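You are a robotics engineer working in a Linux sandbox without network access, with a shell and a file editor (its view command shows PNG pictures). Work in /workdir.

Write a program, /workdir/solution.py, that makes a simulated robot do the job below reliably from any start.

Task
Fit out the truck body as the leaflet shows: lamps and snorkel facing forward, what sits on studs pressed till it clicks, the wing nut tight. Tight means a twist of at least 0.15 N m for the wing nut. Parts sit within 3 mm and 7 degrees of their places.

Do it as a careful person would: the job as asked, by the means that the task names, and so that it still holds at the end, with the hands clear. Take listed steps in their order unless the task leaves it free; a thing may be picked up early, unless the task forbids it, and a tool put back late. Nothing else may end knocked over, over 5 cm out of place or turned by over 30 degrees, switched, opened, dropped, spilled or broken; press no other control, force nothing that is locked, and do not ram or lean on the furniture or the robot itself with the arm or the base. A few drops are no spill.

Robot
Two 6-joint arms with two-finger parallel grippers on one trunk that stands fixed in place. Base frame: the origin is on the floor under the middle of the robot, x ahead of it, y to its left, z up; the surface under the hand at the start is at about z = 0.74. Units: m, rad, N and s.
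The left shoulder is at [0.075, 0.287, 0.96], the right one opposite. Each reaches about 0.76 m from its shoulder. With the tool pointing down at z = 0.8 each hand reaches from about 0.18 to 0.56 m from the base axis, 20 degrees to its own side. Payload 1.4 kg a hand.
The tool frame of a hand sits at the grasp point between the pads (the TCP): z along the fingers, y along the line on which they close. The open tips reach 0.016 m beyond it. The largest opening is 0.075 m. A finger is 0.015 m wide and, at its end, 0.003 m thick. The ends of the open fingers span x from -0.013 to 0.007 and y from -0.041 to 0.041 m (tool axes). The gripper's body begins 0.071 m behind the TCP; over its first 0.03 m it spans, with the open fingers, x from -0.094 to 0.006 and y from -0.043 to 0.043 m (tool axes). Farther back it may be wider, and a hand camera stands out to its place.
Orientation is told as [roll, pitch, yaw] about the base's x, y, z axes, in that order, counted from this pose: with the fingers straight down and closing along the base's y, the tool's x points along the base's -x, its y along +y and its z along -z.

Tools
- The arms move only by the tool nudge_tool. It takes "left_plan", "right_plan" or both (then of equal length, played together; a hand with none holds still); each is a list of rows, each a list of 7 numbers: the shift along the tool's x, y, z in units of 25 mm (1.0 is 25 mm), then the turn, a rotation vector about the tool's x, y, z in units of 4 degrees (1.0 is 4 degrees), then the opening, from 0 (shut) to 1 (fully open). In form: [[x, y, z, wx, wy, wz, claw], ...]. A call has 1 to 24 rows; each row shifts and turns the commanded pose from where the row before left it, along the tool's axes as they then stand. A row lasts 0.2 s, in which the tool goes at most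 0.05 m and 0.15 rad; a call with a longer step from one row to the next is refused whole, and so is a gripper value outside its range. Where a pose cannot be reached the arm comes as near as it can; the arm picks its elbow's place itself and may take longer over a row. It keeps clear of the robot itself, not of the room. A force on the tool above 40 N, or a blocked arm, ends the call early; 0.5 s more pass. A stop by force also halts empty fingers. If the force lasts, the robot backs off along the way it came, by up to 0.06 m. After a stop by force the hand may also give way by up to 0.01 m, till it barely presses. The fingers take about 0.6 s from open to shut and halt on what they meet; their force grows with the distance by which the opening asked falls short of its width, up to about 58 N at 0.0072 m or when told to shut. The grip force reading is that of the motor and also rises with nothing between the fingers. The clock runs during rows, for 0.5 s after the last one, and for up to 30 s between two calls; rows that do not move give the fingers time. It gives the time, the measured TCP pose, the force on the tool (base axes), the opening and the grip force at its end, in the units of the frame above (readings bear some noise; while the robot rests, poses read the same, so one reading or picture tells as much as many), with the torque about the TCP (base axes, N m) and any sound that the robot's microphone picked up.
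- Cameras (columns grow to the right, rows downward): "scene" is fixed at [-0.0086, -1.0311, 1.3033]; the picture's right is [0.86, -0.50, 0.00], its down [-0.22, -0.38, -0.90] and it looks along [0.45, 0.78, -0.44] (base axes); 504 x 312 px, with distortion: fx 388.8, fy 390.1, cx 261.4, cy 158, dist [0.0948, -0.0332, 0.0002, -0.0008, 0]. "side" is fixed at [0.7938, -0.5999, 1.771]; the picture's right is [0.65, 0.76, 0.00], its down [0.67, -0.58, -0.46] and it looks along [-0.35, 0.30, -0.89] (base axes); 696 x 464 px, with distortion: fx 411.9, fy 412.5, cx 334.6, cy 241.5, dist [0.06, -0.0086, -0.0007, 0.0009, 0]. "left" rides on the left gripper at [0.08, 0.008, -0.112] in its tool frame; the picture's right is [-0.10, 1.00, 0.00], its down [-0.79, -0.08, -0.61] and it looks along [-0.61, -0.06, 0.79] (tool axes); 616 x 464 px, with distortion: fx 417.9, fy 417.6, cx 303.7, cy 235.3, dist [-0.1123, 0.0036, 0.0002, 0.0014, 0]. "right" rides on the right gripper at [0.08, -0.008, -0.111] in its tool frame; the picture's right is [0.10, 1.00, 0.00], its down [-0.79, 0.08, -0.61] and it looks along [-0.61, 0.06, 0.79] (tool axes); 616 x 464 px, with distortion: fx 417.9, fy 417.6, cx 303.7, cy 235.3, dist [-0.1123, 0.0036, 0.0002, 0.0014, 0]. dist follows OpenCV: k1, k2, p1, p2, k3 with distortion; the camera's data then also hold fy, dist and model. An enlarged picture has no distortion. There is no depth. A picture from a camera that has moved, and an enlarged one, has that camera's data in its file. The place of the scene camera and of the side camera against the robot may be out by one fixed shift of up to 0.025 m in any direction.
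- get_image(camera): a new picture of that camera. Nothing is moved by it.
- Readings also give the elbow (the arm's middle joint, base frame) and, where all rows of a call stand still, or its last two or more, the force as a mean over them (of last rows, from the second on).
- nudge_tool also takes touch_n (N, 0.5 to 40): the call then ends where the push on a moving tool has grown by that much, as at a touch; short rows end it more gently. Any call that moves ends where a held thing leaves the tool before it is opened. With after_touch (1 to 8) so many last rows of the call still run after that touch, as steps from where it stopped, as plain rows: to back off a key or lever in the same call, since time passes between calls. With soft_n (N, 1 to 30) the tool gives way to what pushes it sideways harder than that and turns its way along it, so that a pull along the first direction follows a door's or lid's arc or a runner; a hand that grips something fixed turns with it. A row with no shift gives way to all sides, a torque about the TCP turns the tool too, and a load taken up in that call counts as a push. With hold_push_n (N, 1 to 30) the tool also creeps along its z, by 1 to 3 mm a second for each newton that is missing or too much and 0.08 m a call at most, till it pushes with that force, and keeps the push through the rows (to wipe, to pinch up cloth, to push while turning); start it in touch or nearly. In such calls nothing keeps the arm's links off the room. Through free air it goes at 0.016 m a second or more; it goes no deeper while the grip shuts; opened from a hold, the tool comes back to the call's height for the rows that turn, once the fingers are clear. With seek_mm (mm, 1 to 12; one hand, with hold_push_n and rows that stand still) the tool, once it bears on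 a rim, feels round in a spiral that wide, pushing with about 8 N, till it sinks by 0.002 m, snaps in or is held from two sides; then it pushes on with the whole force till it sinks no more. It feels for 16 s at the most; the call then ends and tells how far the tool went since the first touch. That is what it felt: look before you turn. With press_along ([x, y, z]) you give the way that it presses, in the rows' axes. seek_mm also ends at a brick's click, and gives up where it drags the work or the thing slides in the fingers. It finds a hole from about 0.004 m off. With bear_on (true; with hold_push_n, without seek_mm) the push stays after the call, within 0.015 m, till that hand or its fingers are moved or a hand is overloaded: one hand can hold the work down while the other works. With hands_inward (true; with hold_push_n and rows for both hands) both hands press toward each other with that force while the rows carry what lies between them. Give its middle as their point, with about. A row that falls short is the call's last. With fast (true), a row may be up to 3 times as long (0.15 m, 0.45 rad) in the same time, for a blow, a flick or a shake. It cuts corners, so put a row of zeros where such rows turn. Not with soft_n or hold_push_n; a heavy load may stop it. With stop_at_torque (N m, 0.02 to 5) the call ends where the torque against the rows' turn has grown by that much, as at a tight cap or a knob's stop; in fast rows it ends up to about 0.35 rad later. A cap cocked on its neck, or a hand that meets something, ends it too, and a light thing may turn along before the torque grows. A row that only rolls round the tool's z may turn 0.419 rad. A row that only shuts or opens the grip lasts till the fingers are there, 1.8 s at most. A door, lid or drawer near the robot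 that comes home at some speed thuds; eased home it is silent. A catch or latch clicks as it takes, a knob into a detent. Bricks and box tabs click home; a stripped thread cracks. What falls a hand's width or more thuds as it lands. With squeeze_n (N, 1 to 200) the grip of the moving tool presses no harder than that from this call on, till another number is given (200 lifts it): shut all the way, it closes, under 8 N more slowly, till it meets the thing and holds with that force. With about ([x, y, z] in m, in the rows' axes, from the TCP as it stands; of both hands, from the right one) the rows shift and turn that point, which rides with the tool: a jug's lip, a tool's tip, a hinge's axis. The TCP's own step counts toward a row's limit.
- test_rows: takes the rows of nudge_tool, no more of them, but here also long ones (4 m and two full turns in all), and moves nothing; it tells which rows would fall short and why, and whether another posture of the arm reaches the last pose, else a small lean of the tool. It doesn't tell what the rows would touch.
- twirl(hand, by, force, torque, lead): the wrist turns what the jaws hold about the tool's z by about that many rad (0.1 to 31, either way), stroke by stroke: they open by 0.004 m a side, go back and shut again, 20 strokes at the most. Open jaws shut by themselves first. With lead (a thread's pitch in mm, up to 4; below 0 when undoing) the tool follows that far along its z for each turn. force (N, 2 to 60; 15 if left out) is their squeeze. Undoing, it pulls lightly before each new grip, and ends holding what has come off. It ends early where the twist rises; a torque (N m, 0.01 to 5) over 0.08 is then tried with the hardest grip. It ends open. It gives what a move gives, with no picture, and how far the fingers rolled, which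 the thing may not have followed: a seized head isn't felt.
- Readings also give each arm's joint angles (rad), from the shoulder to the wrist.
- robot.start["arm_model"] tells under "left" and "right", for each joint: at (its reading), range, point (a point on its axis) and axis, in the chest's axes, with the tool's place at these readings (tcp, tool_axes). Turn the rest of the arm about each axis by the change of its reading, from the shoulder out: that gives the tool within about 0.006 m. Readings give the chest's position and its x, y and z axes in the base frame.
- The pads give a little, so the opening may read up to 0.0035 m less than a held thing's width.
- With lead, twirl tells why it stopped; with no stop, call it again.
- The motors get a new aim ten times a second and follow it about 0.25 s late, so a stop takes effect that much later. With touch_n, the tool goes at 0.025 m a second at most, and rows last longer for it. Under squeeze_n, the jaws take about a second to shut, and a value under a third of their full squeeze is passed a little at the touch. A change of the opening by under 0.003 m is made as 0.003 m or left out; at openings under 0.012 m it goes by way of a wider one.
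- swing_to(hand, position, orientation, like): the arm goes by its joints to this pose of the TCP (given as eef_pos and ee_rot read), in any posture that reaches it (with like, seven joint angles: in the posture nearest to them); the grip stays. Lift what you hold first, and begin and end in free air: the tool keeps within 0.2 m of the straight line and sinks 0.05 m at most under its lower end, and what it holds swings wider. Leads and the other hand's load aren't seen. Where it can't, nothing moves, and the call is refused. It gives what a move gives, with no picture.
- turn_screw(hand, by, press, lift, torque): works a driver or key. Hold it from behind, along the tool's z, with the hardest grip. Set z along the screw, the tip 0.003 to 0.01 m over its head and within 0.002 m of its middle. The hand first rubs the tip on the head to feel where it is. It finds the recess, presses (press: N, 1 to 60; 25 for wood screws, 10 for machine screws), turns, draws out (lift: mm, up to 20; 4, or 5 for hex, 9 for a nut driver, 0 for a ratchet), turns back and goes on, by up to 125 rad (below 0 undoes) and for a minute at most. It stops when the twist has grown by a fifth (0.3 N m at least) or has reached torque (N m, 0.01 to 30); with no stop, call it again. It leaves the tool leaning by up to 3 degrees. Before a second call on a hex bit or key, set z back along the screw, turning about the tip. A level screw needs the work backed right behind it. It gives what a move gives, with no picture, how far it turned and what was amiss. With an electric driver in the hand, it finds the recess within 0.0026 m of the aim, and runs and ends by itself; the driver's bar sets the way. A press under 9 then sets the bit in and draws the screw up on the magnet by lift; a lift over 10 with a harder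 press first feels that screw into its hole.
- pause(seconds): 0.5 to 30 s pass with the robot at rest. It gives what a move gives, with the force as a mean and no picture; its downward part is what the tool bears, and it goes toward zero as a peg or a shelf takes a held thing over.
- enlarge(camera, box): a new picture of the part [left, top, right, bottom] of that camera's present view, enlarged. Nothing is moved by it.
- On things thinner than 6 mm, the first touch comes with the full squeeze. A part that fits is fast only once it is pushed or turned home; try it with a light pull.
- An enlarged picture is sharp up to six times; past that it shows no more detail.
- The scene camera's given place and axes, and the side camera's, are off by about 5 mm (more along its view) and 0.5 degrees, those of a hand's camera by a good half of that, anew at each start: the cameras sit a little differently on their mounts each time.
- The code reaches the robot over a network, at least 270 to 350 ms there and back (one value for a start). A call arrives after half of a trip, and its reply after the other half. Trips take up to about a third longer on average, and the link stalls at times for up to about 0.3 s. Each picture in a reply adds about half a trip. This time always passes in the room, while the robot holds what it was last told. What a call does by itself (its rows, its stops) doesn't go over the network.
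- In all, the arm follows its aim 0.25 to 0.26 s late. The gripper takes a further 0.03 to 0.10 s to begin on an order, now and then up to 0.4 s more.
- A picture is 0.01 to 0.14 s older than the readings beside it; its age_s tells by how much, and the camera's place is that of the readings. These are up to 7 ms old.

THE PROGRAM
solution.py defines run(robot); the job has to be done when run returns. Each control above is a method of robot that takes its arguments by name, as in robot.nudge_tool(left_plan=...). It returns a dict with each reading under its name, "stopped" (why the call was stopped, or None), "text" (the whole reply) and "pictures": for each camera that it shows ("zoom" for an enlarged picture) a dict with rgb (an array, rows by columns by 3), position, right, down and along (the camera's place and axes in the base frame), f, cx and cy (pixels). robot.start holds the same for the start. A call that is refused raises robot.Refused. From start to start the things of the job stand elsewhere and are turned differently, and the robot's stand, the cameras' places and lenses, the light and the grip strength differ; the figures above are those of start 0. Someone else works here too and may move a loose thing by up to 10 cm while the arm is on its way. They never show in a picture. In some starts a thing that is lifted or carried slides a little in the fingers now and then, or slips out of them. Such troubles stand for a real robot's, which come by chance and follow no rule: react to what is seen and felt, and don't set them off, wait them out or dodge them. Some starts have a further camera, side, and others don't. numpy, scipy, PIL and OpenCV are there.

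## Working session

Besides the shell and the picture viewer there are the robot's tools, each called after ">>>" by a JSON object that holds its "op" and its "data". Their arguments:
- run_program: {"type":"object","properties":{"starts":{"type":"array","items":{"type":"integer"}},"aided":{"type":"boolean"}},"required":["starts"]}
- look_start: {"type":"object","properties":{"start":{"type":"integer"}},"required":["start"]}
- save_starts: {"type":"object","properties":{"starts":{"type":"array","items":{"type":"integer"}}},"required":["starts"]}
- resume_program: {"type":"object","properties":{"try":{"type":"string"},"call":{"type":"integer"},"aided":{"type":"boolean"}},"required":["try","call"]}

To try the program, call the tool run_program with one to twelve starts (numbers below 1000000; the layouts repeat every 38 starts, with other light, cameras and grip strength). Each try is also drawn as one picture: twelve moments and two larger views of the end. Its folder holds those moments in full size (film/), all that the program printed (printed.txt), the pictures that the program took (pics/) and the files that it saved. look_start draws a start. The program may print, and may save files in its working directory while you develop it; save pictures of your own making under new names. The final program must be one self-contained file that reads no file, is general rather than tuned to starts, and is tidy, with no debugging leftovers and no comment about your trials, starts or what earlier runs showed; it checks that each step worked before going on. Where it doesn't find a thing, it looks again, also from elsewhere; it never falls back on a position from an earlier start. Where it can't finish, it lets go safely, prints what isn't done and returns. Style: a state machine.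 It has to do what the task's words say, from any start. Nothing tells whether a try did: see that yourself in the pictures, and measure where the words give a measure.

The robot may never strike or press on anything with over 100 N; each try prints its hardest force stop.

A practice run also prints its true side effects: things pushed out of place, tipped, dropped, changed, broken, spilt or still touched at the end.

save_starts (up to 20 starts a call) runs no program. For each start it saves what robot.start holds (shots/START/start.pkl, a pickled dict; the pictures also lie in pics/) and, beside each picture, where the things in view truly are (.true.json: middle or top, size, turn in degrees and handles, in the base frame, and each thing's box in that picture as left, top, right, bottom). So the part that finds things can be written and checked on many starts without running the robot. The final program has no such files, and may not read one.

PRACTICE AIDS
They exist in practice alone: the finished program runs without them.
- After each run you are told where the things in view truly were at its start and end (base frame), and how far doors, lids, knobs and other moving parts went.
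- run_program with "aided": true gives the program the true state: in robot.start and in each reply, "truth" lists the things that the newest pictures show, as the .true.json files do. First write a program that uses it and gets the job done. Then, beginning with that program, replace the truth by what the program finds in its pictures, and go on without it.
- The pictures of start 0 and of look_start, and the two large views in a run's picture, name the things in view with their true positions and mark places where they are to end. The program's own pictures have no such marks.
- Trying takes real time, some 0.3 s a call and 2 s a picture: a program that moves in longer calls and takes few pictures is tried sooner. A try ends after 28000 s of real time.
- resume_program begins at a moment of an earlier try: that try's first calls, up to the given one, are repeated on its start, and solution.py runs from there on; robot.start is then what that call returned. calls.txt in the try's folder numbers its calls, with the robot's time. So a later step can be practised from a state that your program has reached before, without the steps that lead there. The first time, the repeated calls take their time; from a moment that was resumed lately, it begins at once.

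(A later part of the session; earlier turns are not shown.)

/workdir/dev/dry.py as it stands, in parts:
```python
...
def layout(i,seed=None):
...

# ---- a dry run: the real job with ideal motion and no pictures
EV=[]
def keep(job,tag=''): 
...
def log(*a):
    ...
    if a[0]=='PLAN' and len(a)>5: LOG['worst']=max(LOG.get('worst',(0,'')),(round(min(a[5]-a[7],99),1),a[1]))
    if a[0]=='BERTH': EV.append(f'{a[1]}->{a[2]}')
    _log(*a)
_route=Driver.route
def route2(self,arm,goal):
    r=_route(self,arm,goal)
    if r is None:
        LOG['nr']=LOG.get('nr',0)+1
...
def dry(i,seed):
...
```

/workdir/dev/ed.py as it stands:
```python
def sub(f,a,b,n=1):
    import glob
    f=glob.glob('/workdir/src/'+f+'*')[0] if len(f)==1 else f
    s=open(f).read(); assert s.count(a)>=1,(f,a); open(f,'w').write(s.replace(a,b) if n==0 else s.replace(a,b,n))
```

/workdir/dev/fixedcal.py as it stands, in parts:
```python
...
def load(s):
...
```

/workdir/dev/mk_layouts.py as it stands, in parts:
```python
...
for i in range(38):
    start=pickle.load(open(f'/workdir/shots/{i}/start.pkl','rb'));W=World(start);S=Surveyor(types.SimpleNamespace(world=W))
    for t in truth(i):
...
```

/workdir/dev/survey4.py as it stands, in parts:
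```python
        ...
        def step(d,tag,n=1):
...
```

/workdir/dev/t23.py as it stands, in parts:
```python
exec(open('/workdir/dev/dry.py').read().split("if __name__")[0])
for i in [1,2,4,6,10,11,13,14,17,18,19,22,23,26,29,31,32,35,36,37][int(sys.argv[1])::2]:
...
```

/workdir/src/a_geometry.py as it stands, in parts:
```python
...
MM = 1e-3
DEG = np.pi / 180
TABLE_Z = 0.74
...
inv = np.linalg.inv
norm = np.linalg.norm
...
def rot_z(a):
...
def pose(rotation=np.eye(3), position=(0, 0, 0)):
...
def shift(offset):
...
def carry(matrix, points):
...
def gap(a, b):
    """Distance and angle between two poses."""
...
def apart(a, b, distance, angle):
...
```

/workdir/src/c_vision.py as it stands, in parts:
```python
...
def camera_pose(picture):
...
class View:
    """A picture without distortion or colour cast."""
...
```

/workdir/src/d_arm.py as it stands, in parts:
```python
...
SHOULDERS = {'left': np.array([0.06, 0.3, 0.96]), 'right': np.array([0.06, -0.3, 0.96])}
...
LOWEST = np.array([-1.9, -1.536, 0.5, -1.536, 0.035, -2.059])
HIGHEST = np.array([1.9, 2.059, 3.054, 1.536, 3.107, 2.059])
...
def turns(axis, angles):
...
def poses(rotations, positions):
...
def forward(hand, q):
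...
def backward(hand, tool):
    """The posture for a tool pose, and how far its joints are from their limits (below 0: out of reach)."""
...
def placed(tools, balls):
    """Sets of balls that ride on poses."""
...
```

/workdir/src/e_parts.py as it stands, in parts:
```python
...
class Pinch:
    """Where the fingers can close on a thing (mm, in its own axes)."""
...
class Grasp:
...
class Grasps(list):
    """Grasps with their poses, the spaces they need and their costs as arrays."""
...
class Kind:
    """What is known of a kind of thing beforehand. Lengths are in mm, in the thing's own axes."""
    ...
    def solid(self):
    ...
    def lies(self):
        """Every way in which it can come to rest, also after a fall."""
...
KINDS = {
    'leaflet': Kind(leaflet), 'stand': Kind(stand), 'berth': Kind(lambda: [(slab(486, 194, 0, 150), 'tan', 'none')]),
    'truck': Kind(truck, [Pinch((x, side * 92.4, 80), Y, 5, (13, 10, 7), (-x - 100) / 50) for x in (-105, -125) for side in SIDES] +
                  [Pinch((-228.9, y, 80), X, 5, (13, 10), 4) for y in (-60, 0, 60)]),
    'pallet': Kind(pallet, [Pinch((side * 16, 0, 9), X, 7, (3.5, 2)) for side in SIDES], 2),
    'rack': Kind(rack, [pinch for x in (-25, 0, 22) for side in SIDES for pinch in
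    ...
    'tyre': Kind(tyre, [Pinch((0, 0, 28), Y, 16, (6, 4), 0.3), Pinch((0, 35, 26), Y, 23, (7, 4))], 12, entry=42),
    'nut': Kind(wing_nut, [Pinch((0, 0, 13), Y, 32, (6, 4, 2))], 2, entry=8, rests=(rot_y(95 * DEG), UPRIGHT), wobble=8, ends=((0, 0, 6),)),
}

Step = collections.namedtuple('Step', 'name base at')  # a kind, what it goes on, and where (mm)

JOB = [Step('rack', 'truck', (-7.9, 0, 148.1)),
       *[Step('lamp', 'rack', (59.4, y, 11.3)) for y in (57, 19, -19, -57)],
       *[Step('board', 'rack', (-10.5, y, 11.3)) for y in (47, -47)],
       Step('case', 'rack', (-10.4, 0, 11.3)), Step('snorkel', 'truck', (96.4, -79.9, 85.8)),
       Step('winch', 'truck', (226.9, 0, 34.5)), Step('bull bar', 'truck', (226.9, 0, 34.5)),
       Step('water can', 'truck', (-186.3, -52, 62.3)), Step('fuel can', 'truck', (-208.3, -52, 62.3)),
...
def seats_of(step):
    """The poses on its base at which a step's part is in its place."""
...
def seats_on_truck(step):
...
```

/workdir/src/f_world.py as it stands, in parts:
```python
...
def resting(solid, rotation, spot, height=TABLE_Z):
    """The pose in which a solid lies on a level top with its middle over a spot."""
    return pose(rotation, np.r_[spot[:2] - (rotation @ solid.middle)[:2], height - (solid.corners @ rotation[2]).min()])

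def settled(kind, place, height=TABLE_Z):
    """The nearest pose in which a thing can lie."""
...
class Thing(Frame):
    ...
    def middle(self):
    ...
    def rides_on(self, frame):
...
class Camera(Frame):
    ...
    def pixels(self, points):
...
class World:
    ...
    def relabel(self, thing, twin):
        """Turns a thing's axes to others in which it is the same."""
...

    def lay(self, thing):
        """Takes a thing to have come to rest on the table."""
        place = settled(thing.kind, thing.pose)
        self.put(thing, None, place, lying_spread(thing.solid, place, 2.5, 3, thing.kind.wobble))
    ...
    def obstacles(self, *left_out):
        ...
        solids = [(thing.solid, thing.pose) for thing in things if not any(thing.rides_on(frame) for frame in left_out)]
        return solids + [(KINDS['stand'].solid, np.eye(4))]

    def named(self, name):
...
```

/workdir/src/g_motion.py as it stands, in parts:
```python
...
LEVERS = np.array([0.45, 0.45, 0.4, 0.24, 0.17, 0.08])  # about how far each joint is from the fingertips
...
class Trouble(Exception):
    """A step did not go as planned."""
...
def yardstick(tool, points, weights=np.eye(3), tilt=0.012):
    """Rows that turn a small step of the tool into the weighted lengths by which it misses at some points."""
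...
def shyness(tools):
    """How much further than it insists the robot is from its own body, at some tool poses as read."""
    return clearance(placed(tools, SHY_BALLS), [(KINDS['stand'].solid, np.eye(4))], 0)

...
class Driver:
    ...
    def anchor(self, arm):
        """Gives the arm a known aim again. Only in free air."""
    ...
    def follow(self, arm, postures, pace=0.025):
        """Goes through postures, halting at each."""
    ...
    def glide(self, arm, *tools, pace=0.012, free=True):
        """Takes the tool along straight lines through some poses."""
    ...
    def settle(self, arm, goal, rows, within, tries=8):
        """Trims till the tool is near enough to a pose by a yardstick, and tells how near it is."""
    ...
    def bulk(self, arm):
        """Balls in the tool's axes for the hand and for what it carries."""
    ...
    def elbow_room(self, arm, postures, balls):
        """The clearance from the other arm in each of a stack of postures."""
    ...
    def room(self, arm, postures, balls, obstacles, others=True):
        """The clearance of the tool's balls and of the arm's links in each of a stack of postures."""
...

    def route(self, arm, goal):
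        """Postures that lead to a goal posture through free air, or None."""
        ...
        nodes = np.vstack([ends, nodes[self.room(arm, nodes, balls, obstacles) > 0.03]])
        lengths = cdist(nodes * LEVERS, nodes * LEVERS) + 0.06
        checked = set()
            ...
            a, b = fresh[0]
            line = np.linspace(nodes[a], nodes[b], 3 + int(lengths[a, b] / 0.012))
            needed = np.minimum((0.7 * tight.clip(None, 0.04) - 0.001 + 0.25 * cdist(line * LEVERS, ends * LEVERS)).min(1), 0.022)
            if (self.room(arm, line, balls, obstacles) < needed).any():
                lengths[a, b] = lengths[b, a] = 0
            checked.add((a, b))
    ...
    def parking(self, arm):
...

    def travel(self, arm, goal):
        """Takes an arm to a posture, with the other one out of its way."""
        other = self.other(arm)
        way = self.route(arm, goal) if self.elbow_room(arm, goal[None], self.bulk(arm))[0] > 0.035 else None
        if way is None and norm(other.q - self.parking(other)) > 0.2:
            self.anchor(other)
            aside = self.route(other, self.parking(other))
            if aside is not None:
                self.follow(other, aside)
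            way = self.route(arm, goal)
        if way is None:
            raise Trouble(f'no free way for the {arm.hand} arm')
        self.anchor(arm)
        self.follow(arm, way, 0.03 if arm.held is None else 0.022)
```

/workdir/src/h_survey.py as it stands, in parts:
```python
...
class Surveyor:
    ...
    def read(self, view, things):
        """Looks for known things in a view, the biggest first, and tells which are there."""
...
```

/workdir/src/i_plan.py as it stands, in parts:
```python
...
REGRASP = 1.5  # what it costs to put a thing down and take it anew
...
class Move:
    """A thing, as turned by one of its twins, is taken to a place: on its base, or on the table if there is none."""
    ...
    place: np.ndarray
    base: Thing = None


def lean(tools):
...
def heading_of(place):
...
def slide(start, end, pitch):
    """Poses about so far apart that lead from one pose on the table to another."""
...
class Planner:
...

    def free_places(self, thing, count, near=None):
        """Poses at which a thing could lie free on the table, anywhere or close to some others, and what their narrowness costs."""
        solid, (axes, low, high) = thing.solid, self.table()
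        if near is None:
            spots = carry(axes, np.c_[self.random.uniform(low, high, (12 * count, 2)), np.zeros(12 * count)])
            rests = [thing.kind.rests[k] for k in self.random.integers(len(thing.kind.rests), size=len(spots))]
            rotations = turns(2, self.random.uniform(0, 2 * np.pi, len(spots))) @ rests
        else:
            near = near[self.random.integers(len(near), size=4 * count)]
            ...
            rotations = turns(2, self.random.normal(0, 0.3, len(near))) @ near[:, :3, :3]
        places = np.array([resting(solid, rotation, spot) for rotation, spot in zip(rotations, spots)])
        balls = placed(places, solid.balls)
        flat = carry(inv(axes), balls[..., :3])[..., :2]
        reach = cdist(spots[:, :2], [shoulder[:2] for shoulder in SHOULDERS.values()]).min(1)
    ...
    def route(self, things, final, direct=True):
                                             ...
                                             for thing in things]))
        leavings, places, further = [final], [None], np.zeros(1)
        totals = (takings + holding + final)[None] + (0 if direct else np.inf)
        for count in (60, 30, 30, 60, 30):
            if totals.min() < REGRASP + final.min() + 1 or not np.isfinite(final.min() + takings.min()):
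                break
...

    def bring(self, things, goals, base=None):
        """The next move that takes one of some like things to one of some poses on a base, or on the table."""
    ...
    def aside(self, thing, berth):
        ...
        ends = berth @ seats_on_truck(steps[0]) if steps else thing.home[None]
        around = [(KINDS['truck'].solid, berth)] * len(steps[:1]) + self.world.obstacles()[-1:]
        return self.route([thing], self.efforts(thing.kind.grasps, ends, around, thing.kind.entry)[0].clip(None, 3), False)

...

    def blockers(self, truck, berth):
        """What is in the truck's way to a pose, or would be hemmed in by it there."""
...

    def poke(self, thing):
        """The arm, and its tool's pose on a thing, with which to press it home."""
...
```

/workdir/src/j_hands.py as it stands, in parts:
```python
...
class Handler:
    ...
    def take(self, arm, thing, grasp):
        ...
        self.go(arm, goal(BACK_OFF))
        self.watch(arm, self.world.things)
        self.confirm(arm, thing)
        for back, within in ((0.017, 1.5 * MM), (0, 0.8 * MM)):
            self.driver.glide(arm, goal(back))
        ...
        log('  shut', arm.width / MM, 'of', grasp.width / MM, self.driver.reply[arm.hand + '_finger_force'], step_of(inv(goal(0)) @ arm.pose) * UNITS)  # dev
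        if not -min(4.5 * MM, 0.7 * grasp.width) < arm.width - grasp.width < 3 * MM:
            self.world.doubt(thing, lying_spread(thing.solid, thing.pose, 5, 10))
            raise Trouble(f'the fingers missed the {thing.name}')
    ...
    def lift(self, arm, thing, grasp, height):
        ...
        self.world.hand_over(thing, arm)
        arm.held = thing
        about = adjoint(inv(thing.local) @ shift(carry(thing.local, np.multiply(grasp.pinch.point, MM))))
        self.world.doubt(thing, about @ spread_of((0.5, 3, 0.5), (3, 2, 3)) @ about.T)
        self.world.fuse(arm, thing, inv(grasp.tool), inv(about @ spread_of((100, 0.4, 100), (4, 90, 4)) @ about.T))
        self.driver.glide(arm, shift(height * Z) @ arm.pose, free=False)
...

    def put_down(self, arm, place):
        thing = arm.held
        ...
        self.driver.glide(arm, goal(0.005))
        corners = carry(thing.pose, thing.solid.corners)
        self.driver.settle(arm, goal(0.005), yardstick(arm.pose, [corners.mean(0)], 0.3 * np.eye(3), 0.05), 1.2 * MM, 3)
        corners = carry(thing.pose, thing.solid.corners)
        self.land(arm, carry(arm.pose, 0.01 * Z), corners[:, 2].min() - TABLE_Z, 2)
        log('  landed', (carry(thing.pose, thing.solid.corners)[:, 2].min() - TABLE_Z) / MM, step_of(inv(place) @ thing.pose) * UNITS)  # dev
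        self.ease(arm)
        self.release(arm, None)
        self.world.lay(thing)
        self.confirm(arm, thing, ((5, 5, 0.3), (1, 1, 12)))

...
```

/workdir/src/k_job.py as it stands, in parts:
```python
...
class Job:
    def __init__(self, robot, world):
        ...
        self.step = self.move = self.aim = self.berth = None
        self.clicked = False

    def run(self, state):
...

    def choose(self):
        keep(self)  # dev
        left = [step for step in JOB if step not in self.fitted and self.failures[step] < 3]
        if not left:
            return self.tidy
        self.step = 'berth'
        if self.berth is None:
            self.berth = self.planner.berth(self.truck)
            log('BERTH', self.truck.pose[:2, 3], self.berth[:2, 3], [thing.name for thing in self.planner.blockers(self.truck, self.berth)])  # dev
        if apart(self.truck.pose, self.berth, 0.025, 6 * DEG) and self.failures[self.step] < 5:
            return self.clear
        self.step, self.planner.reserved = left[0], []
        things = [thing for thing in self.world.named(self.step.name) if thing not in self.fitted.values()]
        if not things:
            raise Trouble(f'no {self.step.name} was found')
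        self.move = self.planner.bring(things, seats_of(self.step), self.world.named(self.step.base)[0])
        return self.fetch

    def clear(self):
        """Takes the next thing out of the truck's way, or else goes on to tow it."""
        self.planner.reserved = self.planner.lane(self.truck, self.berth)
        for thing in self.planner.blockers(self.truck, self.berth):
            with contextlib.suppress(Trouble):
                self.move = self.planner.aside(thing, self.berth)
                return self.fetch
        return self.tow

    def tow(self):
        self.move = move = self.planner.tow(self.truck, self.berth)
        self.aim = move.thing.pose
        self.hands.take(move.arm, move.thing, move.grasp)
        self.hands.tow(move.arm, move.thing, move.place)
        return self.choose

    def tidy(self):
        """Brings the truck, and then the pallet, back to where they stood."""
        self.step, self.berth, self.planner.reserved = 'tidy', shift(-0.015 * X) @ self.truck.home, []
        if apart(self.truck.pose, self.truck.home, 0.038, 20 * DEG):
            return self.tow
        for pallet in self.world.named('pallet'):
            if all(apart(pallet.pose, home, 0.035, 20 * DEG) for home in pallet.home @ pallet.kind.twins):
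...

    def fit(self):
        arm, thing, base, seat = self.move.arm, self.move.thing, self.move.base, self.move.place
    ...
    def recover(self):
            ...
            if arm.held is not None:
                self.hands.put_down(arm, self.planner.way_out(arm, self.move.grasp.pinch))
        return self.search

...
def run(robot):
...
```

```bash
cd /workdir; cat > tmp/e1.py <<'EOF'
exec(open('dev/ed.py').read())
import re
# ---- routes
s=open('src/g_motion.py').read()
a=s.index('    def route(self, arm, goal):');b=s.index('        lengths = cdist(nodes * LEVERS')
s=s[:a]+'''    def route(self, arm, goal, margin=0.022):
        """Postures that lead to a goal posture through free air, or None."""
        def cramped(postures):
            needed = np.minimum(tight, 0.7 * tight) - 0.001 + 11 * margin * cdist(postures * LEVERS, ends * LEVERS)
            return self.room(arm, postures, balls, obstacles) < needed.min(1).clip(None, margin)
        balls, obstacles = self.bulk(arm), self.world.obstacles(arm)
        ends, random = np.array([arm.q, goal]), np.random.default_rng(0)
        tight, tools = self.room(arm, ends, balls, obstacles), forward(arm.hand, ends)
        escapes = np.vstack([shift(up * Z) @ tools @ shift(-back * Z) for up in (0, 0.025, 0.06, 0.11) for back in (0, 0.03, 0.07) if up or back])
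        tools = np.repeat(tools, 40, 0)
        inward = (SHOULDERS[arm.hand] - tools[:, :3, 3]) * (1, 1, 0)
        tools[:, :3, 3] += random.uniform(0.02, 0.22, (80, 1)) * Z + random.uniform(-0.15, 0.5, (80, 1)) * inward + random.normal(0, 0.02, (80, 3))
        mixed = ends[0] + random.uniform(0, 1, (60, 1)) * (ends[1] - ends[0]) + random.normal((0, -0.35, -0.1, 0, 0, 0), 0.3, (60, 6))
        nodes = np.vstack([backward(arm.hand, np.vstack([escapes, tools]))[0], mixed]).clip(LOWEST + 0.04, HIGHEST - 0.04)
        nodes = np.vstack([ends, nodes[~cramped(nodes)]])
'''+s[b:]
a=s.index('            line = np.linspace(nodes[a], nodes[b]');b=s.index('                lengths[a, b] = lengths[b, a] = 0')
s=s[:a]+'''            if cramped(np.linspace(nodes[a], nodes[b], 3 + int(lengths[a, b] / 0.012))).any():
'''+s[b:]
a=s.index('    def travel(self, arm, goal):')
s=s[:a]+'''    def travel(self, arm, goal):
        """Takes an arm to a posture, with the other one out of its way, the slower the narrower the way is."""
        other = self.other(arm)
        way = self.route(arm, goal) if self.elbow_room(arm, goal[None], self.bulk(arm))[0] > 0.035 else None
        if way is None and norm(other.q - self.parking(other)) > 0.2:
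            with contextlib.suppress(Trouble):
                self.thread(other, self.parking(other))
        self.thread(arm, goal, way)

    def thread(self, arm, goal, way=None):
        for margin, pace in ((0.022, 0.03 if arm.held is None else 0.022), (0.011, 0.015), (0.005, 0.01)):
            way = self.route(arm, goal, margin) if way is None else way
            if way is not None:
                self.anchor(arm)
                return self.follow(arm, way, pace)
        raise Trouble(f'no free way for the {arm.hand} arm')
'''
open('src/g_motion.py','w').write(s)

# ---- planner
sub('i','''    base: Thing = None
''','''    base: Thing = None
    origin: np.ndarray = None  # where on the table it came from
''')
sub('i','def free_places(self, thing, count, near=None):','def free_places(self, thing, count, near=None, lies=None):')
sub('i','''        solid, (axes, low, high) = thing.solid, self.table()
        if near is None:
            spots = carry(axes, np.c_[self.random.uniform(low, high, (12 * count, 2)), np.zeros(12 * count)])
            rests = [thing.kind.rests[k] for k in self.random.integers(len(thing.kind.rests), size=len(spots))]
            rotations = turns(2, self.random.uniform(0, 2 * np.pi, len(spots))) @ rests
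''','''        solid, (axes, low, high), lies = thing.solid, self.table(), np.array(lies or thing.kind.rests)
        if near is None:
            tries = count * int(8 + (solid.radius / 0.014) ** 2)
            spots = carry(axes, np.c_[self.random.uniform(low, high, (tries, 2)), np.zeros(tries)])
            rotations = turns(2, self.random.uniform(0, 2 * np.pi, tries)) @ lies[self.random.integers(len(lies), size=tries)]
''')
sub('i','''        places = np.array([resting(solid, rotation, spot) for rotation, spot in zip(rotations, spots)])
        balls = placed(places, solid.balls)
''','''        places = resting(solid, rotations, spots)
        balls = placed(places, solid.balls[:60])
''')
sub('f','''    return pose(rotation, np.r_[spot[:2] - (rotation @ solid.middle)[:2], height - (solid.corners @ rotation[2]).min()])''',
'''    bottom = (rotation[..., 2, :] @ solid.corners.T).min(-1, keepdims=True)
    return poses(rotation, np.concatenate([spot[..., :2] - (rotation @ solid.middle)[..., :2], height - bottom], -1))''')
sub('i','''        leavings, places, further = [final], [None], np.zeros(1)
''','''        if not np.isfinite(takings.min()):
            return self.rescue(things[self.random.integers(len(things))])
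        leavings, places, further = [final], [None], np.zeros(1)
''')
sub('i','''not np.isfinite(final.min() + takings.min()):''','''not np.isfinite(final.min()):''')
sub('i','''    def bring(self, things''','''    def rescue(self, thing):
        """A move that takes a thing, by any rough hold, to where it can be taken properly."""
        grasps, obstacles = self.rough_grasps(thing), self.world.obstacles(thing)
        taking = self.efforts(grasps, thing.pose[None], obstacles)[0] + grasps.costs if grasps else np.full(1, np.inf)
        if not np.isfinite(taking.min()):
            raise Trouble(f'no hold on the {thing.name} was found')
        best = taking.min(0).argsort()[:24]
        grasps, (places, narrow) = Grasps([grasps[k] for k in best]), self.free_places(thing, 100, lies=[settled(thing.kind, thing.pose)[:3, :3]])
        costs = np.array([taking[:, best] + self.efforts(grasps, place[None], obstacles)[0] + extra +
                          self.efforts(thing.kind.grasps, place @ thing.kind.twins, obstacles + self.reserved[-1:])[0].min() for place, extra in zip(places, narrow)])
        log('PLAN rescue', thing.name, taking.min(), costs.min(initial=np.inf))  # dev
        if not np.isfinite(costs.min(initial=np.inf)):
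            raise Trouble(f'no free place for the {thing.name} was found')
        where, arm, grasp = np.unravel_index(costs.argmin(), costs.shape)
        return Move(thing, np.eye(4), self.arms[arm], grasps[grasp], places[where])

    def bring(self, things''')
sub('i','''        around = [(KINDS['truck'].solid, berth)] * len(steps[:1]) + self.world.obstacles()[-1:]
''','''        around = [(KINDS['truck'].solid, berth)] * len(steps[:1]) + [STAND]
''')
s=open('src/i_plan.py').read()
a=s.index('    def blockers(self');b=s.index('    def poke(self')
s=s[:a]+'''    def load(self, truck, place):
        """The truck and what is on it, were it at another pose."""
        return [(thing.solid, place @ inv(truck.pose) @ thing.pose) for thing in self.world.things if thing.rides_on(truck)]

    def eases(self, truck):
        """For each loose part, a function that tells what it costs to take it beside some solids in the truck's stead."""
        def ease(thing, rough, solids):
            obstacles = solids + self.world.obstacles(thing, truck)
            least = self.efforts(thing.kind.grasps, thing.pose @ thing.kind.twins, obstacles)[0].min()
            if np.isfinite(least) or not rough():
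                return least
            return REGRASP + (self.efforts(rough(), thing.pose[None], obstacles)[0] + rough().costs).min()
        return {thing: functools.partial(ease, thing, functools.cache(functools.partial(self.rough_grasps, thing)))
                for thing in self.world.things if thing.parent is None and any(step.name == thing.name for step in JOB)}

    def berth(self, truck):
        """A pose for the truck, and the things to be moved first since they are in its way or would be hemmed in there.

        The pose frees parts that cannot be taken now, or else lets the hands reach the boards' seats, which are the hardest."""
        def cost(place):
            boards = [self.efforts(KINDS['board'].grasps, place @ seats_on_truck(step), [STAND], 0)[0].min() for step in JOB if step.name == 'board']
            total = 2 * np.minimum(boards, 8).sum() + sum(min(eases[thing](self.load(truck, place)), 60) for thing in eases if not np.isfinite(now[thing]))
            if place is here:
                return total - REGRASP
            return total + sum({'leaflet': 999, 'pallet': 1.5}.get(thing.name, 0.5) for thing in self.in_lane(truck, place)) + 3 * gap(here, place)[0]
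        here, heading, eases = truck.pose, heading_of(truck.pose), self.eases(truck)
        now = {thing: ease(self.load(truck, here)) for thing, ease in eases.items()}
        turned = rot_z(np.sign(heading) * np.clip(abs(heading), 85 * DEG, 95 * DEG))
        berth = min([here] + [pose(turned, (x, y, TABLE_Z)) for x in np.arange(0.38, 0.49, 0.02) for y in np.arange(-0.24, 0.25, 0.04)], key=cost)
        berth = berth if apart(here, berth, 0.02, 6 * DEG) else here
        blockers = [] if berth is here else self.in_lane(truck, berth)
        whole = [(truck.solid, berth)] + [(KINDS[step.name].solid, berth @ seats_on_truck(step)[0]) for step in JOB]
        hemmed = [thing for thing, ease in eases.items() if thing not in blockers and
                  ease(self.load(truck, berth) if thing.name == 'rack' else whole) > now[thing] + 2 * REGRASP]
        return berth, blockers + hemmed

    def tow(self, truck, berth):
        """A move that slides the truck to a pose, or as far toward it as one hold allows."""
        grasps, places = truck.kind.grasps, np.array(slide(truck.pose, berth, 0.03))
        costs = [self.efforts(grasps, place[None], self.load(truck, place) + [STAND])[0] for place in places]
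        costs = np.maximum.accumulate(np.maximum(costs, self.efforts(grasps, truck.pose[None], self.world.obstacles())[0])) + grasps.costs
        costs[:-1] += 3 + np.arange(len(places) - 1)[::-1, None, None] / 10
        log('PLAN tow', costs.min((1, 2)))  # dev
        if not np.isfinite(costs.min()):
            raise Trouble('no hold on the truck was found')
        far, arm, grasp = np.unravel_index(costs.argmin(), costs.shape)
        return Move(truck, np.eye(4), self.arms[arm], grasps[grasp], places[far])

    def way_out(self, move):
        """A place on the table for what a hand holds, as it now lies in the fingers."""
        thing, grasps = move.thing, Grasps([Grasp(move.grasp.pinch, inv(move.thing.local))])
        places, narrow = self.free_places(thing, 200)
        costs = narrow + [self.efforts(grasps, place[None], self.world.obstacles(thing))[0][self.arms.index(move.arm), 0] for place in places]
        if np.isfinite(costs.min(initial=np.inf)):
            return places[costs.argmin()]
        if move.origin is None:
            raise Trouble(f'no free place for the {thing.name} was found')
        return move.origin

'''+s[b:]
open('src/i_plan.py','w').write(s)
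sub('e','''Step = collections''','''STAND = (KINDS['stand'].solid, np.eye(4))
Step = collections''')
sub('f','''return solids + [(KINDS['stand'].solid, np.eye(4))]''','return solids + [STAND]')
sub('g','''[(KINDS['stand'].solid, np.eye(4))]''','[STAND]')

# ---- hands
sub('j','''        if not -min(4.5 * MM, 0.7 * grasp.width) < arm.width - grasp.width < 3 * MM:
''','''        if not (arm.width > 1.5 * MM if grasp.rough else -min(4.5 * MM, 0.7 * grasp.width) < arm.width - grasp.width < 3 * MM):
''')
sub('j','''        arm.held = thing
        about =''','''        arm.held = thing
        if grasp.rough:
            return self.driver.glide(arm, shift(height * Z) @ arm.pose, free=False)
        about =''')
sub('j','def put_down(self, arm, place):','def put_down(self, arm, place, rough):')
sub('j','''        self.watch(arm, self.world.things)
        self.sees(arm, thing, (4, 12))
        if arm.emptied:''','''        self.watch(arm, [one for one in self.world.things if one is not thing])
        if not rough:
            self.sees(arm, thing, (4, 12))
        if arm.emptied:''')
sub('j','''        corners = carry(thing.pose, thing.solid.corners)
        self.driver.settle(arm, goal(0.005), yardstick(arm.pose, [corners.mean(0)], 0.3 * np.eye(3), 0.05), 1.2 * MM, 3)
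        corners = carry(thing.pose, thing.solid.corners)
        self.land(arm, carry(arm.pose, 0.01 * Z), corners[:, 2].min() - TABLE_Z, 2)
''','''        self.driver.settle(arm, goal(0.005), yardstick(arm.pose, [thing.middle], 0.3 * np.eye(3), 0.05), 1.2 * MM, 3)
        low, floor = (carry(at, thing.solid.corners)[:, 2].min() for at in (thing.pose, place))
        self.land(arm, carry(arm.pose, 0.01 * Z), low - floor, 2)
''')
sub('j','''        self.world.lay(thing)
        self.confirm(arm, thing, ((5, 5, 0.3), (1, 1, 12)))''','''        self.world.lay(thing, floor)
        self.confirm(arm, thing, ((6, 6, 0.3), (1, 1, 20)))''')
sub('f','''    def lay(self, thing):
        """Takes a thing to have come to rest on the table."""
        place = settled(thing.kind, thing.pose)''','''    def lay(self, thing, height=TABLE_Z):
        """Takes a thing to have come to rest."""
        place = settled(thing.kind, thing.pose, height)''')

# ---- job
s=open('src/k_job.py').read()
a=s.index('    def choose(self):');b=s.index('    def fit(self):')
s=s[:a]+'''    def choose(self):
        keep(self)  # dev
        left = [step for step in JOB if step not in self.fitted and self.failures[step] < 3]
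        if not left:
            return self.tidy
        self.step = 'berth'
        if self.berth is None:
            self.berth, self.chores = self.planner.berth(self.truck)
            log('BERTH', self.truck.pose[:2, 3], self.berth[:2, 3], [thing.name for thing in self.chores])  # dev
        if (self.chores or apart(self.truck.pose, self.berth, 0.02, 6 * DEG)) and self.failures[self.step] < 5:
            return self.clear
        self.step, self.planner.reserved = left[0], []
        things = [thing for thing in self.world.named(self.step.name) if thing not in self.fitted.values()]
        if not things:
            raise Trouble(f'no {self.step.name} was found')
        self.move = self.planner.bring(things, seats_of(self.step), self.world.named(self.step.base)[0])
        return self.fetch

    def clear(self):
        """Takes the next thing out of the truck's way, or else goes on to tow it."""
        self.planner.reserved = self.planner.lane(self.truck, self.berth)
        while self.chores:
            with contextlib.suppress(Trouble):
                self.move = self.planner.aside(self.chores.pop(0), self.berth)
                return self.fetch
        return self.tow if apart(self.truck.pose, self.berth, 0.02, 6 * DEG) else self.choose

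    def tow(self):
        self.move = move = self.planner.tow(self.truck, self.berth)
        self.aim, self.berth = move.thing.pose, None
        self.hands.take(move.arm, move.thing, move.grasp)
        self.hands.tow(move.arm, move.thing, move.place)
        return self.choose

    def tidy(self):
        """Brings the truck, and then the pallet, back to where they stood."""
        self.step, self.berth = 'tidy', shift(-0.015 * X) @ self.truck.home
        if apart(self.truck.pose, self.truck.home, 0.038, 20 * DEG):
            self.chores = self.planner.in_lane(self.truck, self.berth)
            return self.clear
        self.planner.reserved = []
        for pallet in self.world.named('pallet'):
            if all(apart(pallet.pose, home, 0.035, 20 * DEG) for home in pallet.home @ pallet.kind.twins):
                self.move = self.planner.bring([pallet], shift(-0.01 * X) @ pallet.home @ pallet.kind.twins)
                return self.fetch
        return None

    def fetch(self):
        move = self.move
        rise = 0.02 + (move.thing.parent is not None) * move.thing.kind.entry * MM
        self.world.relabel(move.thing, move.twin)
        self.aim = move.thing.pose
        self.hands.take(move.arm, move.thing, move.grasp)
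        move.origin = move.thing.pose if move.thing.parent is None else None
        self.hands.lift(move.arm, move.thing, move.grasp, rise)
        return self.put_down if move.base is None else self.fit

    def put_down(self):
        self.aim = self.move.place
        self.hands.put_down(self.move.arm, self.move.place, self.move.grasp.rough)
        return self.choose

'''+s[b:]
s=s.replace('''self.hands.put_down(arm, self.planner.way_out(arm, self.move.grasp.pinch))
''','''self.hands.put_down(arm, self.planner.way_out(self.move), self.move.grasp.rough)
        self.berth = None
''').replace("        self.clicked = False\n","        self.clicked, self.chores = False, []\n",1)
open('src/k_job.py','w').write(s)
sub('e',"'nut': Kind(wing_nut, [Pinch((0, 0, 13), Y, 32, (6, 4, 2))], 2,","'nut': Kind(wing_nut, [Pinch((0, 0, 13), Y, 31.6, (6, 4, 2), 0.3), Pinch((0, 0, 6), X, 13.6, (3.5, 2))], 2,")
s=open('dev/dry.py').read()
s=s.replace("""def route2(self,arm,goal):
    r=_route(self,arm,goal)
    if r is None:""","""def route2(self,arm,goal,margin=.022):
    r=_route(self,arm,goal,margin)
    if margin<.02 and r is not None: EV.append(f'lax{margin*1000:.0f}')
    if r is None and margin<.006:""").replace("""    if a[0]=='BERTH': EV.append(f'{a[1]}->{a[2]}')""","""    if a[0]=='BERTH' and norm(a[1]-a[2])>0: EV.append(f'{a[1]}->{a[2]}')
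    if a[0]=='PLAN rescue': EV.append('rescue:'+a[1])""")
open('dev/dry.py','w').write(s)
EOF
python tmp/e1.py; export OMP_NUM_THREADS=1; (python dev/dry.py 1 0-3 > tmp/o1.txt 2>&1 &); timeout 570 python dev/dry.py 1 4-7 2>&1 | cut -c1-400; cat tmp/o1.txt | cut -c1-400
```

```text
4 OK  17 107s t1640 puts 10  pallet 99 [ 0.57 -0.15]->[ 0.38 -0.16] bulldoze:pallet*17 tow*2 lax11
5 BAD 17 188s t2125 puts 18 P nut 99 [put_down: no free way for the left arm] [ 0.51 -0.02]->[ 0.38 -0.08] tow*2 hit:snorkel*2 [choose: no way to move the nut was found]
6 BAD 17 239s t2466 puts 22 P rack 99 [0.58 0.07]->[ 0.44 -0.16] bulldoze:rack*12 bulldoze:bull bar*4 tow*2 [fit: no free way for the right arm]*2 lax5 lax11*2 hit:truck*2 rescue:tyre
0 OK  17 142s t1456 puts 6  nut 4.5 [ 0.56 -0.13]->[ 0.48 -0.16] tow*2 lax11*9 shy*2
1 OK  17 182s t1884 puts 13  nut 3.7 [ 0.47 -0.15]->[0.46 0.16] lax11 tow*2 rescue:cooler lax5
2 BAD 16 169s t1415 puts 9  nut 3.7 rescue:lamp lax11*2 rescue:board*3 [choose: no free place for the board was found]*3 rescue:case
```

```bash
cd /workdir; cat tmp/o1.txt | tail -1 | cut -c1-300; cat > dev/top.py <<'EOF'
def top(worlds,extra=(),name='/workdir/tmp/a.png'):
    ims=[]
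    for W in worlds:
        im=np.full((380,720,3),255,np.uint8);px=lambda p:np.int32(np.c_[(0.65-p[:,1])*500,(0.88-p[:,0])*500])
        axes,lo,hi=Planner(W).table();cv2.polylines(im,[px(carry(axes,np.array([(lo[0],lo[1],0),(hi[0],lo[1],0),(hi[0],hi[1],0),(lo[0],hi[1],0)])))],True,(200,200,200))
        for s in SHOULDERS.values(): cv2.circle(im,tuple(map(int,px(s[None])[0])),290,(220,220,255))
        for n,sol,p in [(t.name,t.solid,t.pose) for t in W.things]+[('',*STAND)]+[('',*e) for e in extra]:
            for h in sol.hulls: cv2.polylines(im,[cv2.convexHull(px(carry(p,h.corners)))],True,(90,90,90))
            cv2.putText(im,n[:5],tuple(map(int,px(carry(p,sol.middle)[None])[0])),0,.4,(0,0,255))
        ims.append(im)
    if len(ims)%2: ims.append(ims[0]*0)
    cv2.imwrite(name,np.vstack([np.hstack(ims[i:i+2]) for i in range(0,len(ims),2)]))
EOF
cat > tmp/t.py <<'EOF'
__name__='x';exec(open('/workdir/dev/dry.py').read());exec(open('/workdir/dev/top.py').read())
top([layout(i) for i in (2,4,5,6)])
import cProfile,pstats
cProfile.run('dry(0,1)','/workdir/tmp/prof');pstats.Stats('/workdir/tmp/prof').sort_stats('cumtime').print_stats(22)
EOF
export OMP_NUM_THREADS=1; python tmp/t.py 2>&1 | cut -c1-150 | grep -v "^$"
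```

```text
2 BAD 16 169s t1415 puts 9  nut 3.7 rescue:lamp lax11*2 rescue:board*3 [choose: no free place for the board was found]*3 rescue:case
0 OK  17 162s t1456 puts 6  nut 4.5 [ 0.56 -0.13]->[ 0.48 -0.16] tow*2 lax11*9 shy*2
Sun Dec 27 06:02:57 2026    /workdir/tmp/prof
         29084489 function calls (29005003 primitive calls) in 161.715 seconds
   Ordered by: cumulative time
   List reduced from 551 to 22 due to restriction <22>
   ncalls  tottime  percall  cumtime  percall filename:lineno(function)
        1    0.000    0.000  161.716  161.716 {built-in method builtins.exec}
        1    0.000    0.000  161.716  161.716 <string>:1(<module>)
        1    0.000    0.000  161.716  161.716 <string>:86(dry)
        1    0.000    0.000  161.706  161.706 /workdir/src/k_job.py:14(run)
    35772   33.183    0.001   91.277    0.003 /workdir/src/d_arm.py:157(clearance)
       49    0.002    0.000   83.794    1.710 /workdir/src/j_hands.py:16(go)
       49    0.001    0.000   83.715    1.708 /workdir/src/g_motion.py:220(travel)
       71    0.004    0.000   82.051    1.156 <string>:78(route2)
       71    1.267    0.018   82.047    1.156 /workdir/src/g_motion.py:184(route)
     5016    0.180    0.000   73.680    0.015 /workdir/src/g_motion.py:178(room)
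     4945    0.161    0.000   73.625    0.015 /workdir/src/g_motion.py:186(cramped)
       26    0.002    0.000   64.445    2.479 /workdir/src/k_job.py:38(choose)
       23    3.033    0.132   56.828    2.471 /workdir/src/i_plan.py:123(route)
     2334    3.992    0.002   56.513    0.024 /workdir/src/i_plan.py:72(efforts)
       22    0.002    0.000   50.546    2.298 /workdir/src/i_plan.py:168(bring)
       55    0.001    0.000   41.874    0.761 /workdir/src/g_motion.py:229(thread)
     2328    1.197    0.001   36.444    0.016 /workdir/src/i_plan.py:60(tightness)
        6    0.000    0.000   34.908    5.818 /workdir/src/k_job.py:95(put_down)
        6    0.001    0.000   34.908    5.818 /workdir/src/j_hands.py:133(put_down)
       23    0.001    0.000   34.023    1.479 /workdir/src/k_job.py:85(fetch)
       25    0.003    0.000   34.016    1.361 /workdir/src/j_hands.py:46(take)
    71894    6.208    0.000   33.245    0.000 /workdir/src/d_arm.py:149(distance)
```

View /workdir/tmp/a.png

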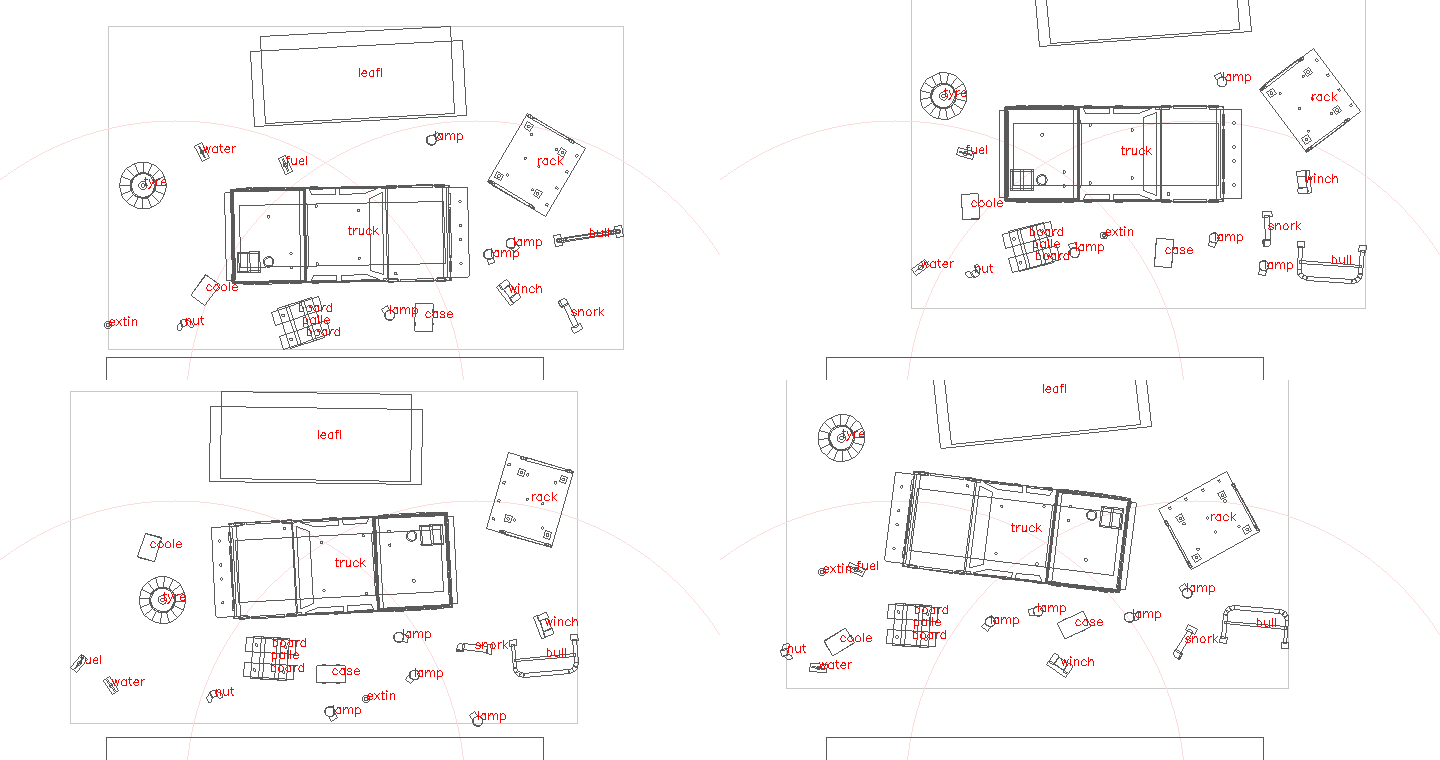

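```bash
cd /workdir; ls shots/0/pics; python - <<'EOF'
import json,glob
t=json.load(open('shots/0/pics/000_scene.true.json'))
t=t['things'] if isinstance(t,dict) else t
print([e['name'] for e in t])
EOF
grep -n "PAINT" src/b_shapes.py src/c_vision.py | head -8; sed -n 1,22p src/b_shapes.py | cut -c1-200; python - <<'EOF'
import cv2,numpy as np
ims=[cv2.resize(cv2.imread(f'/workdir/shots/{i}/pics/000_scene.png'),(420,260)) for i in (2,4,5,6,9,13,20,30,37)]
cv2.imwrite('/workdir/tmp/a.png',np.vstack([np.hstack(ims[i:i+3]) for i in (0,3,6)]))
EOF
```

```text
000_left.json
000_left.png
000_left.true.json
000_right.json
000_right.png
000_right.true.json
000_scene.json
000_scene.png
000_scene.true.json
000_side.json
000_side.png
000_side.true.json
['truck body', 'fuel can', 'water can', 'model extinguisher', 'spare tyre', 'roof rack', 'spot lamp', 'spot lamp', 'spot lamp', 'spot lamp', 'recovery board', 'recovery board', 'cargo case', 'snorkel', 'winch', 'bull bar']
src/c_vision.py:6:PAINTS = {
src/c_vision.py:16:PAINT_INDEX = {name: k for k, name in enumerate(PAINTS)}
src/c_vision.py:25:PAINT_TONES = tone(np.array([paint[0] for paint in PAINTS.values()], np.float32))
src/c_vision.py:26:PAINT_SPREADS = np.array([(light, hue, hue) for _, light, hue in PAINTS.values()], np.float32)
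src/c_vision.py:31:    miss = (tones - PAINT_TONES[paint]) / PAINT_SPREADS[paint]
src/c_vision.py:90:        pale = (self.tones[..., 0] > PAINT_TONES[0, 0] - 0.75) & (np.abs(self.tones[..., 1:]).max(-1) < 0.06)
src/c_vision.py:120:            paint[near] = np.array([PAINT_INDEX[name] for name in shape.paints])[part[hit]]
src/c_vision.py:167:        spread = np.hypot(PAINT_SPREADS[self.inner], PAINT_SPREADS[self.outer])


# ---------------------------------------------------------------- the things (mm; x forward, z up, origin under the middle)

SIDES = (1, -1)


def stud(x, y, z, square=False):
    half, shank, top, tip = 2.2, 5.6, 6.1, 1.6
    if square:
        corners = np.vstack([box((-half, half), (-half, half), (0, shank)), box((-tip, tip), (-tip, tip), (top,))])
    else:
        corners = lathe([(half, 0), (half, shank), (tip, top)], sides=12)
    return corners + (x, y, z), 'steel', 'outline'


def pane(corners, thickness, paint='glass'):
    return np.vstack([corners, np.array(corners) - thickness]), paint, 'outline'


def truck_cab():
    back, front, half, belt = -84.0, 79.0, 93.5, 83.8
```

View /workdir/tmp/a.png

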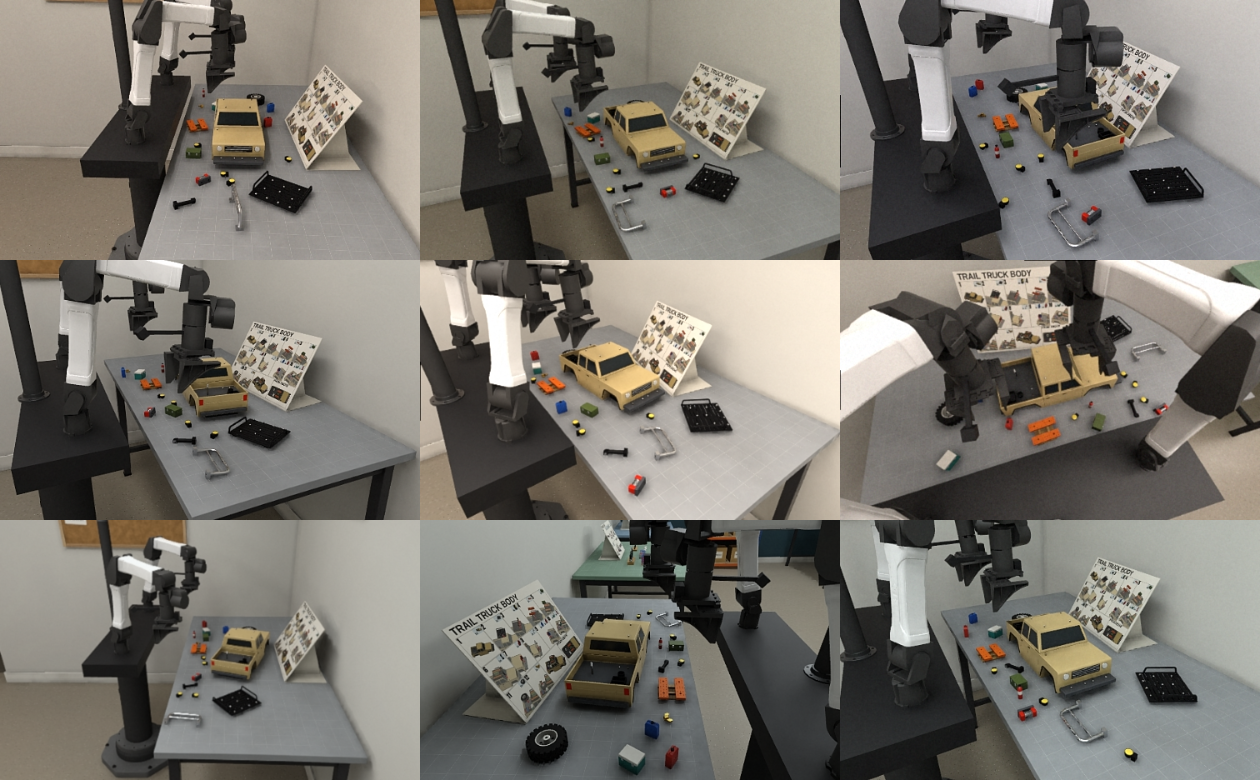

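```bash
cd /workdir; cat > tmp/t.py <<'EOF'
__name__='x';exec(open('/workdir/dev/dry.py').read())
ims=[]
for i in range(38):
    S=pickle.load(open(f'/workdir/shots/{i}/start.pkl','rb'))
    if 'side' not in S['pictures']: continue
    W=layout(i);lf=W.named('leaflet')[0]
    v=View(S['pictures']['side'],None);C=camera_pose(S['pictures']['side'])
    gx,gy=np.meshgrid(np.arange(1.05,0.05,-.005),np.arange(.9,-1.1,-.005),indexing='ij')
    P=np.stack([gx,gy+lf.middle[1]+.1,gx*0+TABLE_Z],-1).reshape(-1,3);u=v.pixels(carry(inv(C),P)).reshape(gx.shape+(2,)).astype(np.float32)
    im=cv2.remap(np.ascontiguousarray(S['pictures']['side']['rgb']),u[...,0],u[...,1],1)[...,::-1].copy()
    for y in (-.6,-.7,.6,.7): cv2.line(im,(int((1.0-y)/.005),0),(int((1.0-y)/.005),200),(0,0,255),1)
    cv2.putText(im,str(i),(3,15),0,.5,(0,255,0));ims.append(im)
ims=ims[:15];cv2.imwrite('/workdir/tmp/a.png',np.vstack([np.hstack(ims[i:i+3]) for i in range(0,len(ims)//3*3,3)]))
for i in range(38):
    W=layout(i);lf=W.named('leaflet')[0];ys=[t.middle[1]-lf.middle[1] for t in W.things];print(i,np.array([lf.middle[1],min(ys),max(ys)]),end=' ')
EOF
export OMP_NUM_THREADS=1; rm tmp/a.png; python tmp/t.py 2>&1 | cut -c1-1500
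```

```text
0 [-0.13 -0.42  0.46] 1 [-0.16 -0.47  0.41] 2 [-0.07 -0.46  0.5 ] 3 [-0.13 -0.52  0.49] 4 [-0.19 -0.38  0.44] 5 [ 0.02 -0.46  0.47] 6 [ 0.01 -0.43  0.51] 7 [ 0.02 -0.53  0.54] 8 [-0.04 -0.51  0.48] 9 [-0.08 -0.47  0.47] 10 [-0.1  -0.51  0.39] 11 [-0.15 -0.55  0.43] 12 [-0.25 -0.33  0.61] 13 [-0.07 -0.5   0.45] 14 [-0.11 -0.57  0.4 ] 15 [-0.   -0.46  0.44] 16 [-0.11 -0.51  0.4 ] 17 [-0.15 -0.57  0.36] 18 [-0.25 -0.38  0.57] 19 [ 0.04 -0.6   0.38] 20 [-0.15 -0.52  0.48] 21 [-0.05 -0.47  0.47] 22 [ 0.03 -0.56  0.33] 23 [-0.07 -0.44  0.49] 24 [-0.16 -0.49  0.45] 25 [-0.13 -0.46  0.5 ] 26 [-0.07 -0.63  0.32] 27 [-0.07 -0.55  0.36] 28 [-0.09 -0.56  0.54] 29 [-0.21 -0.46  0.5 ] 30 [-0.11 -0.56  0.32] 31 [-0.08 -0.49  0.49] 32 [-0.1  -0.55  0.32] 33 [-0.05 -0.45  0.48] 34 [ 0.1  -0.57  0.32] 35 [-0.03 -0.5   0.42] 36 [ 0.03 -0.59  0.36] 37 [ 0.03 -0.63  0.34] 
```

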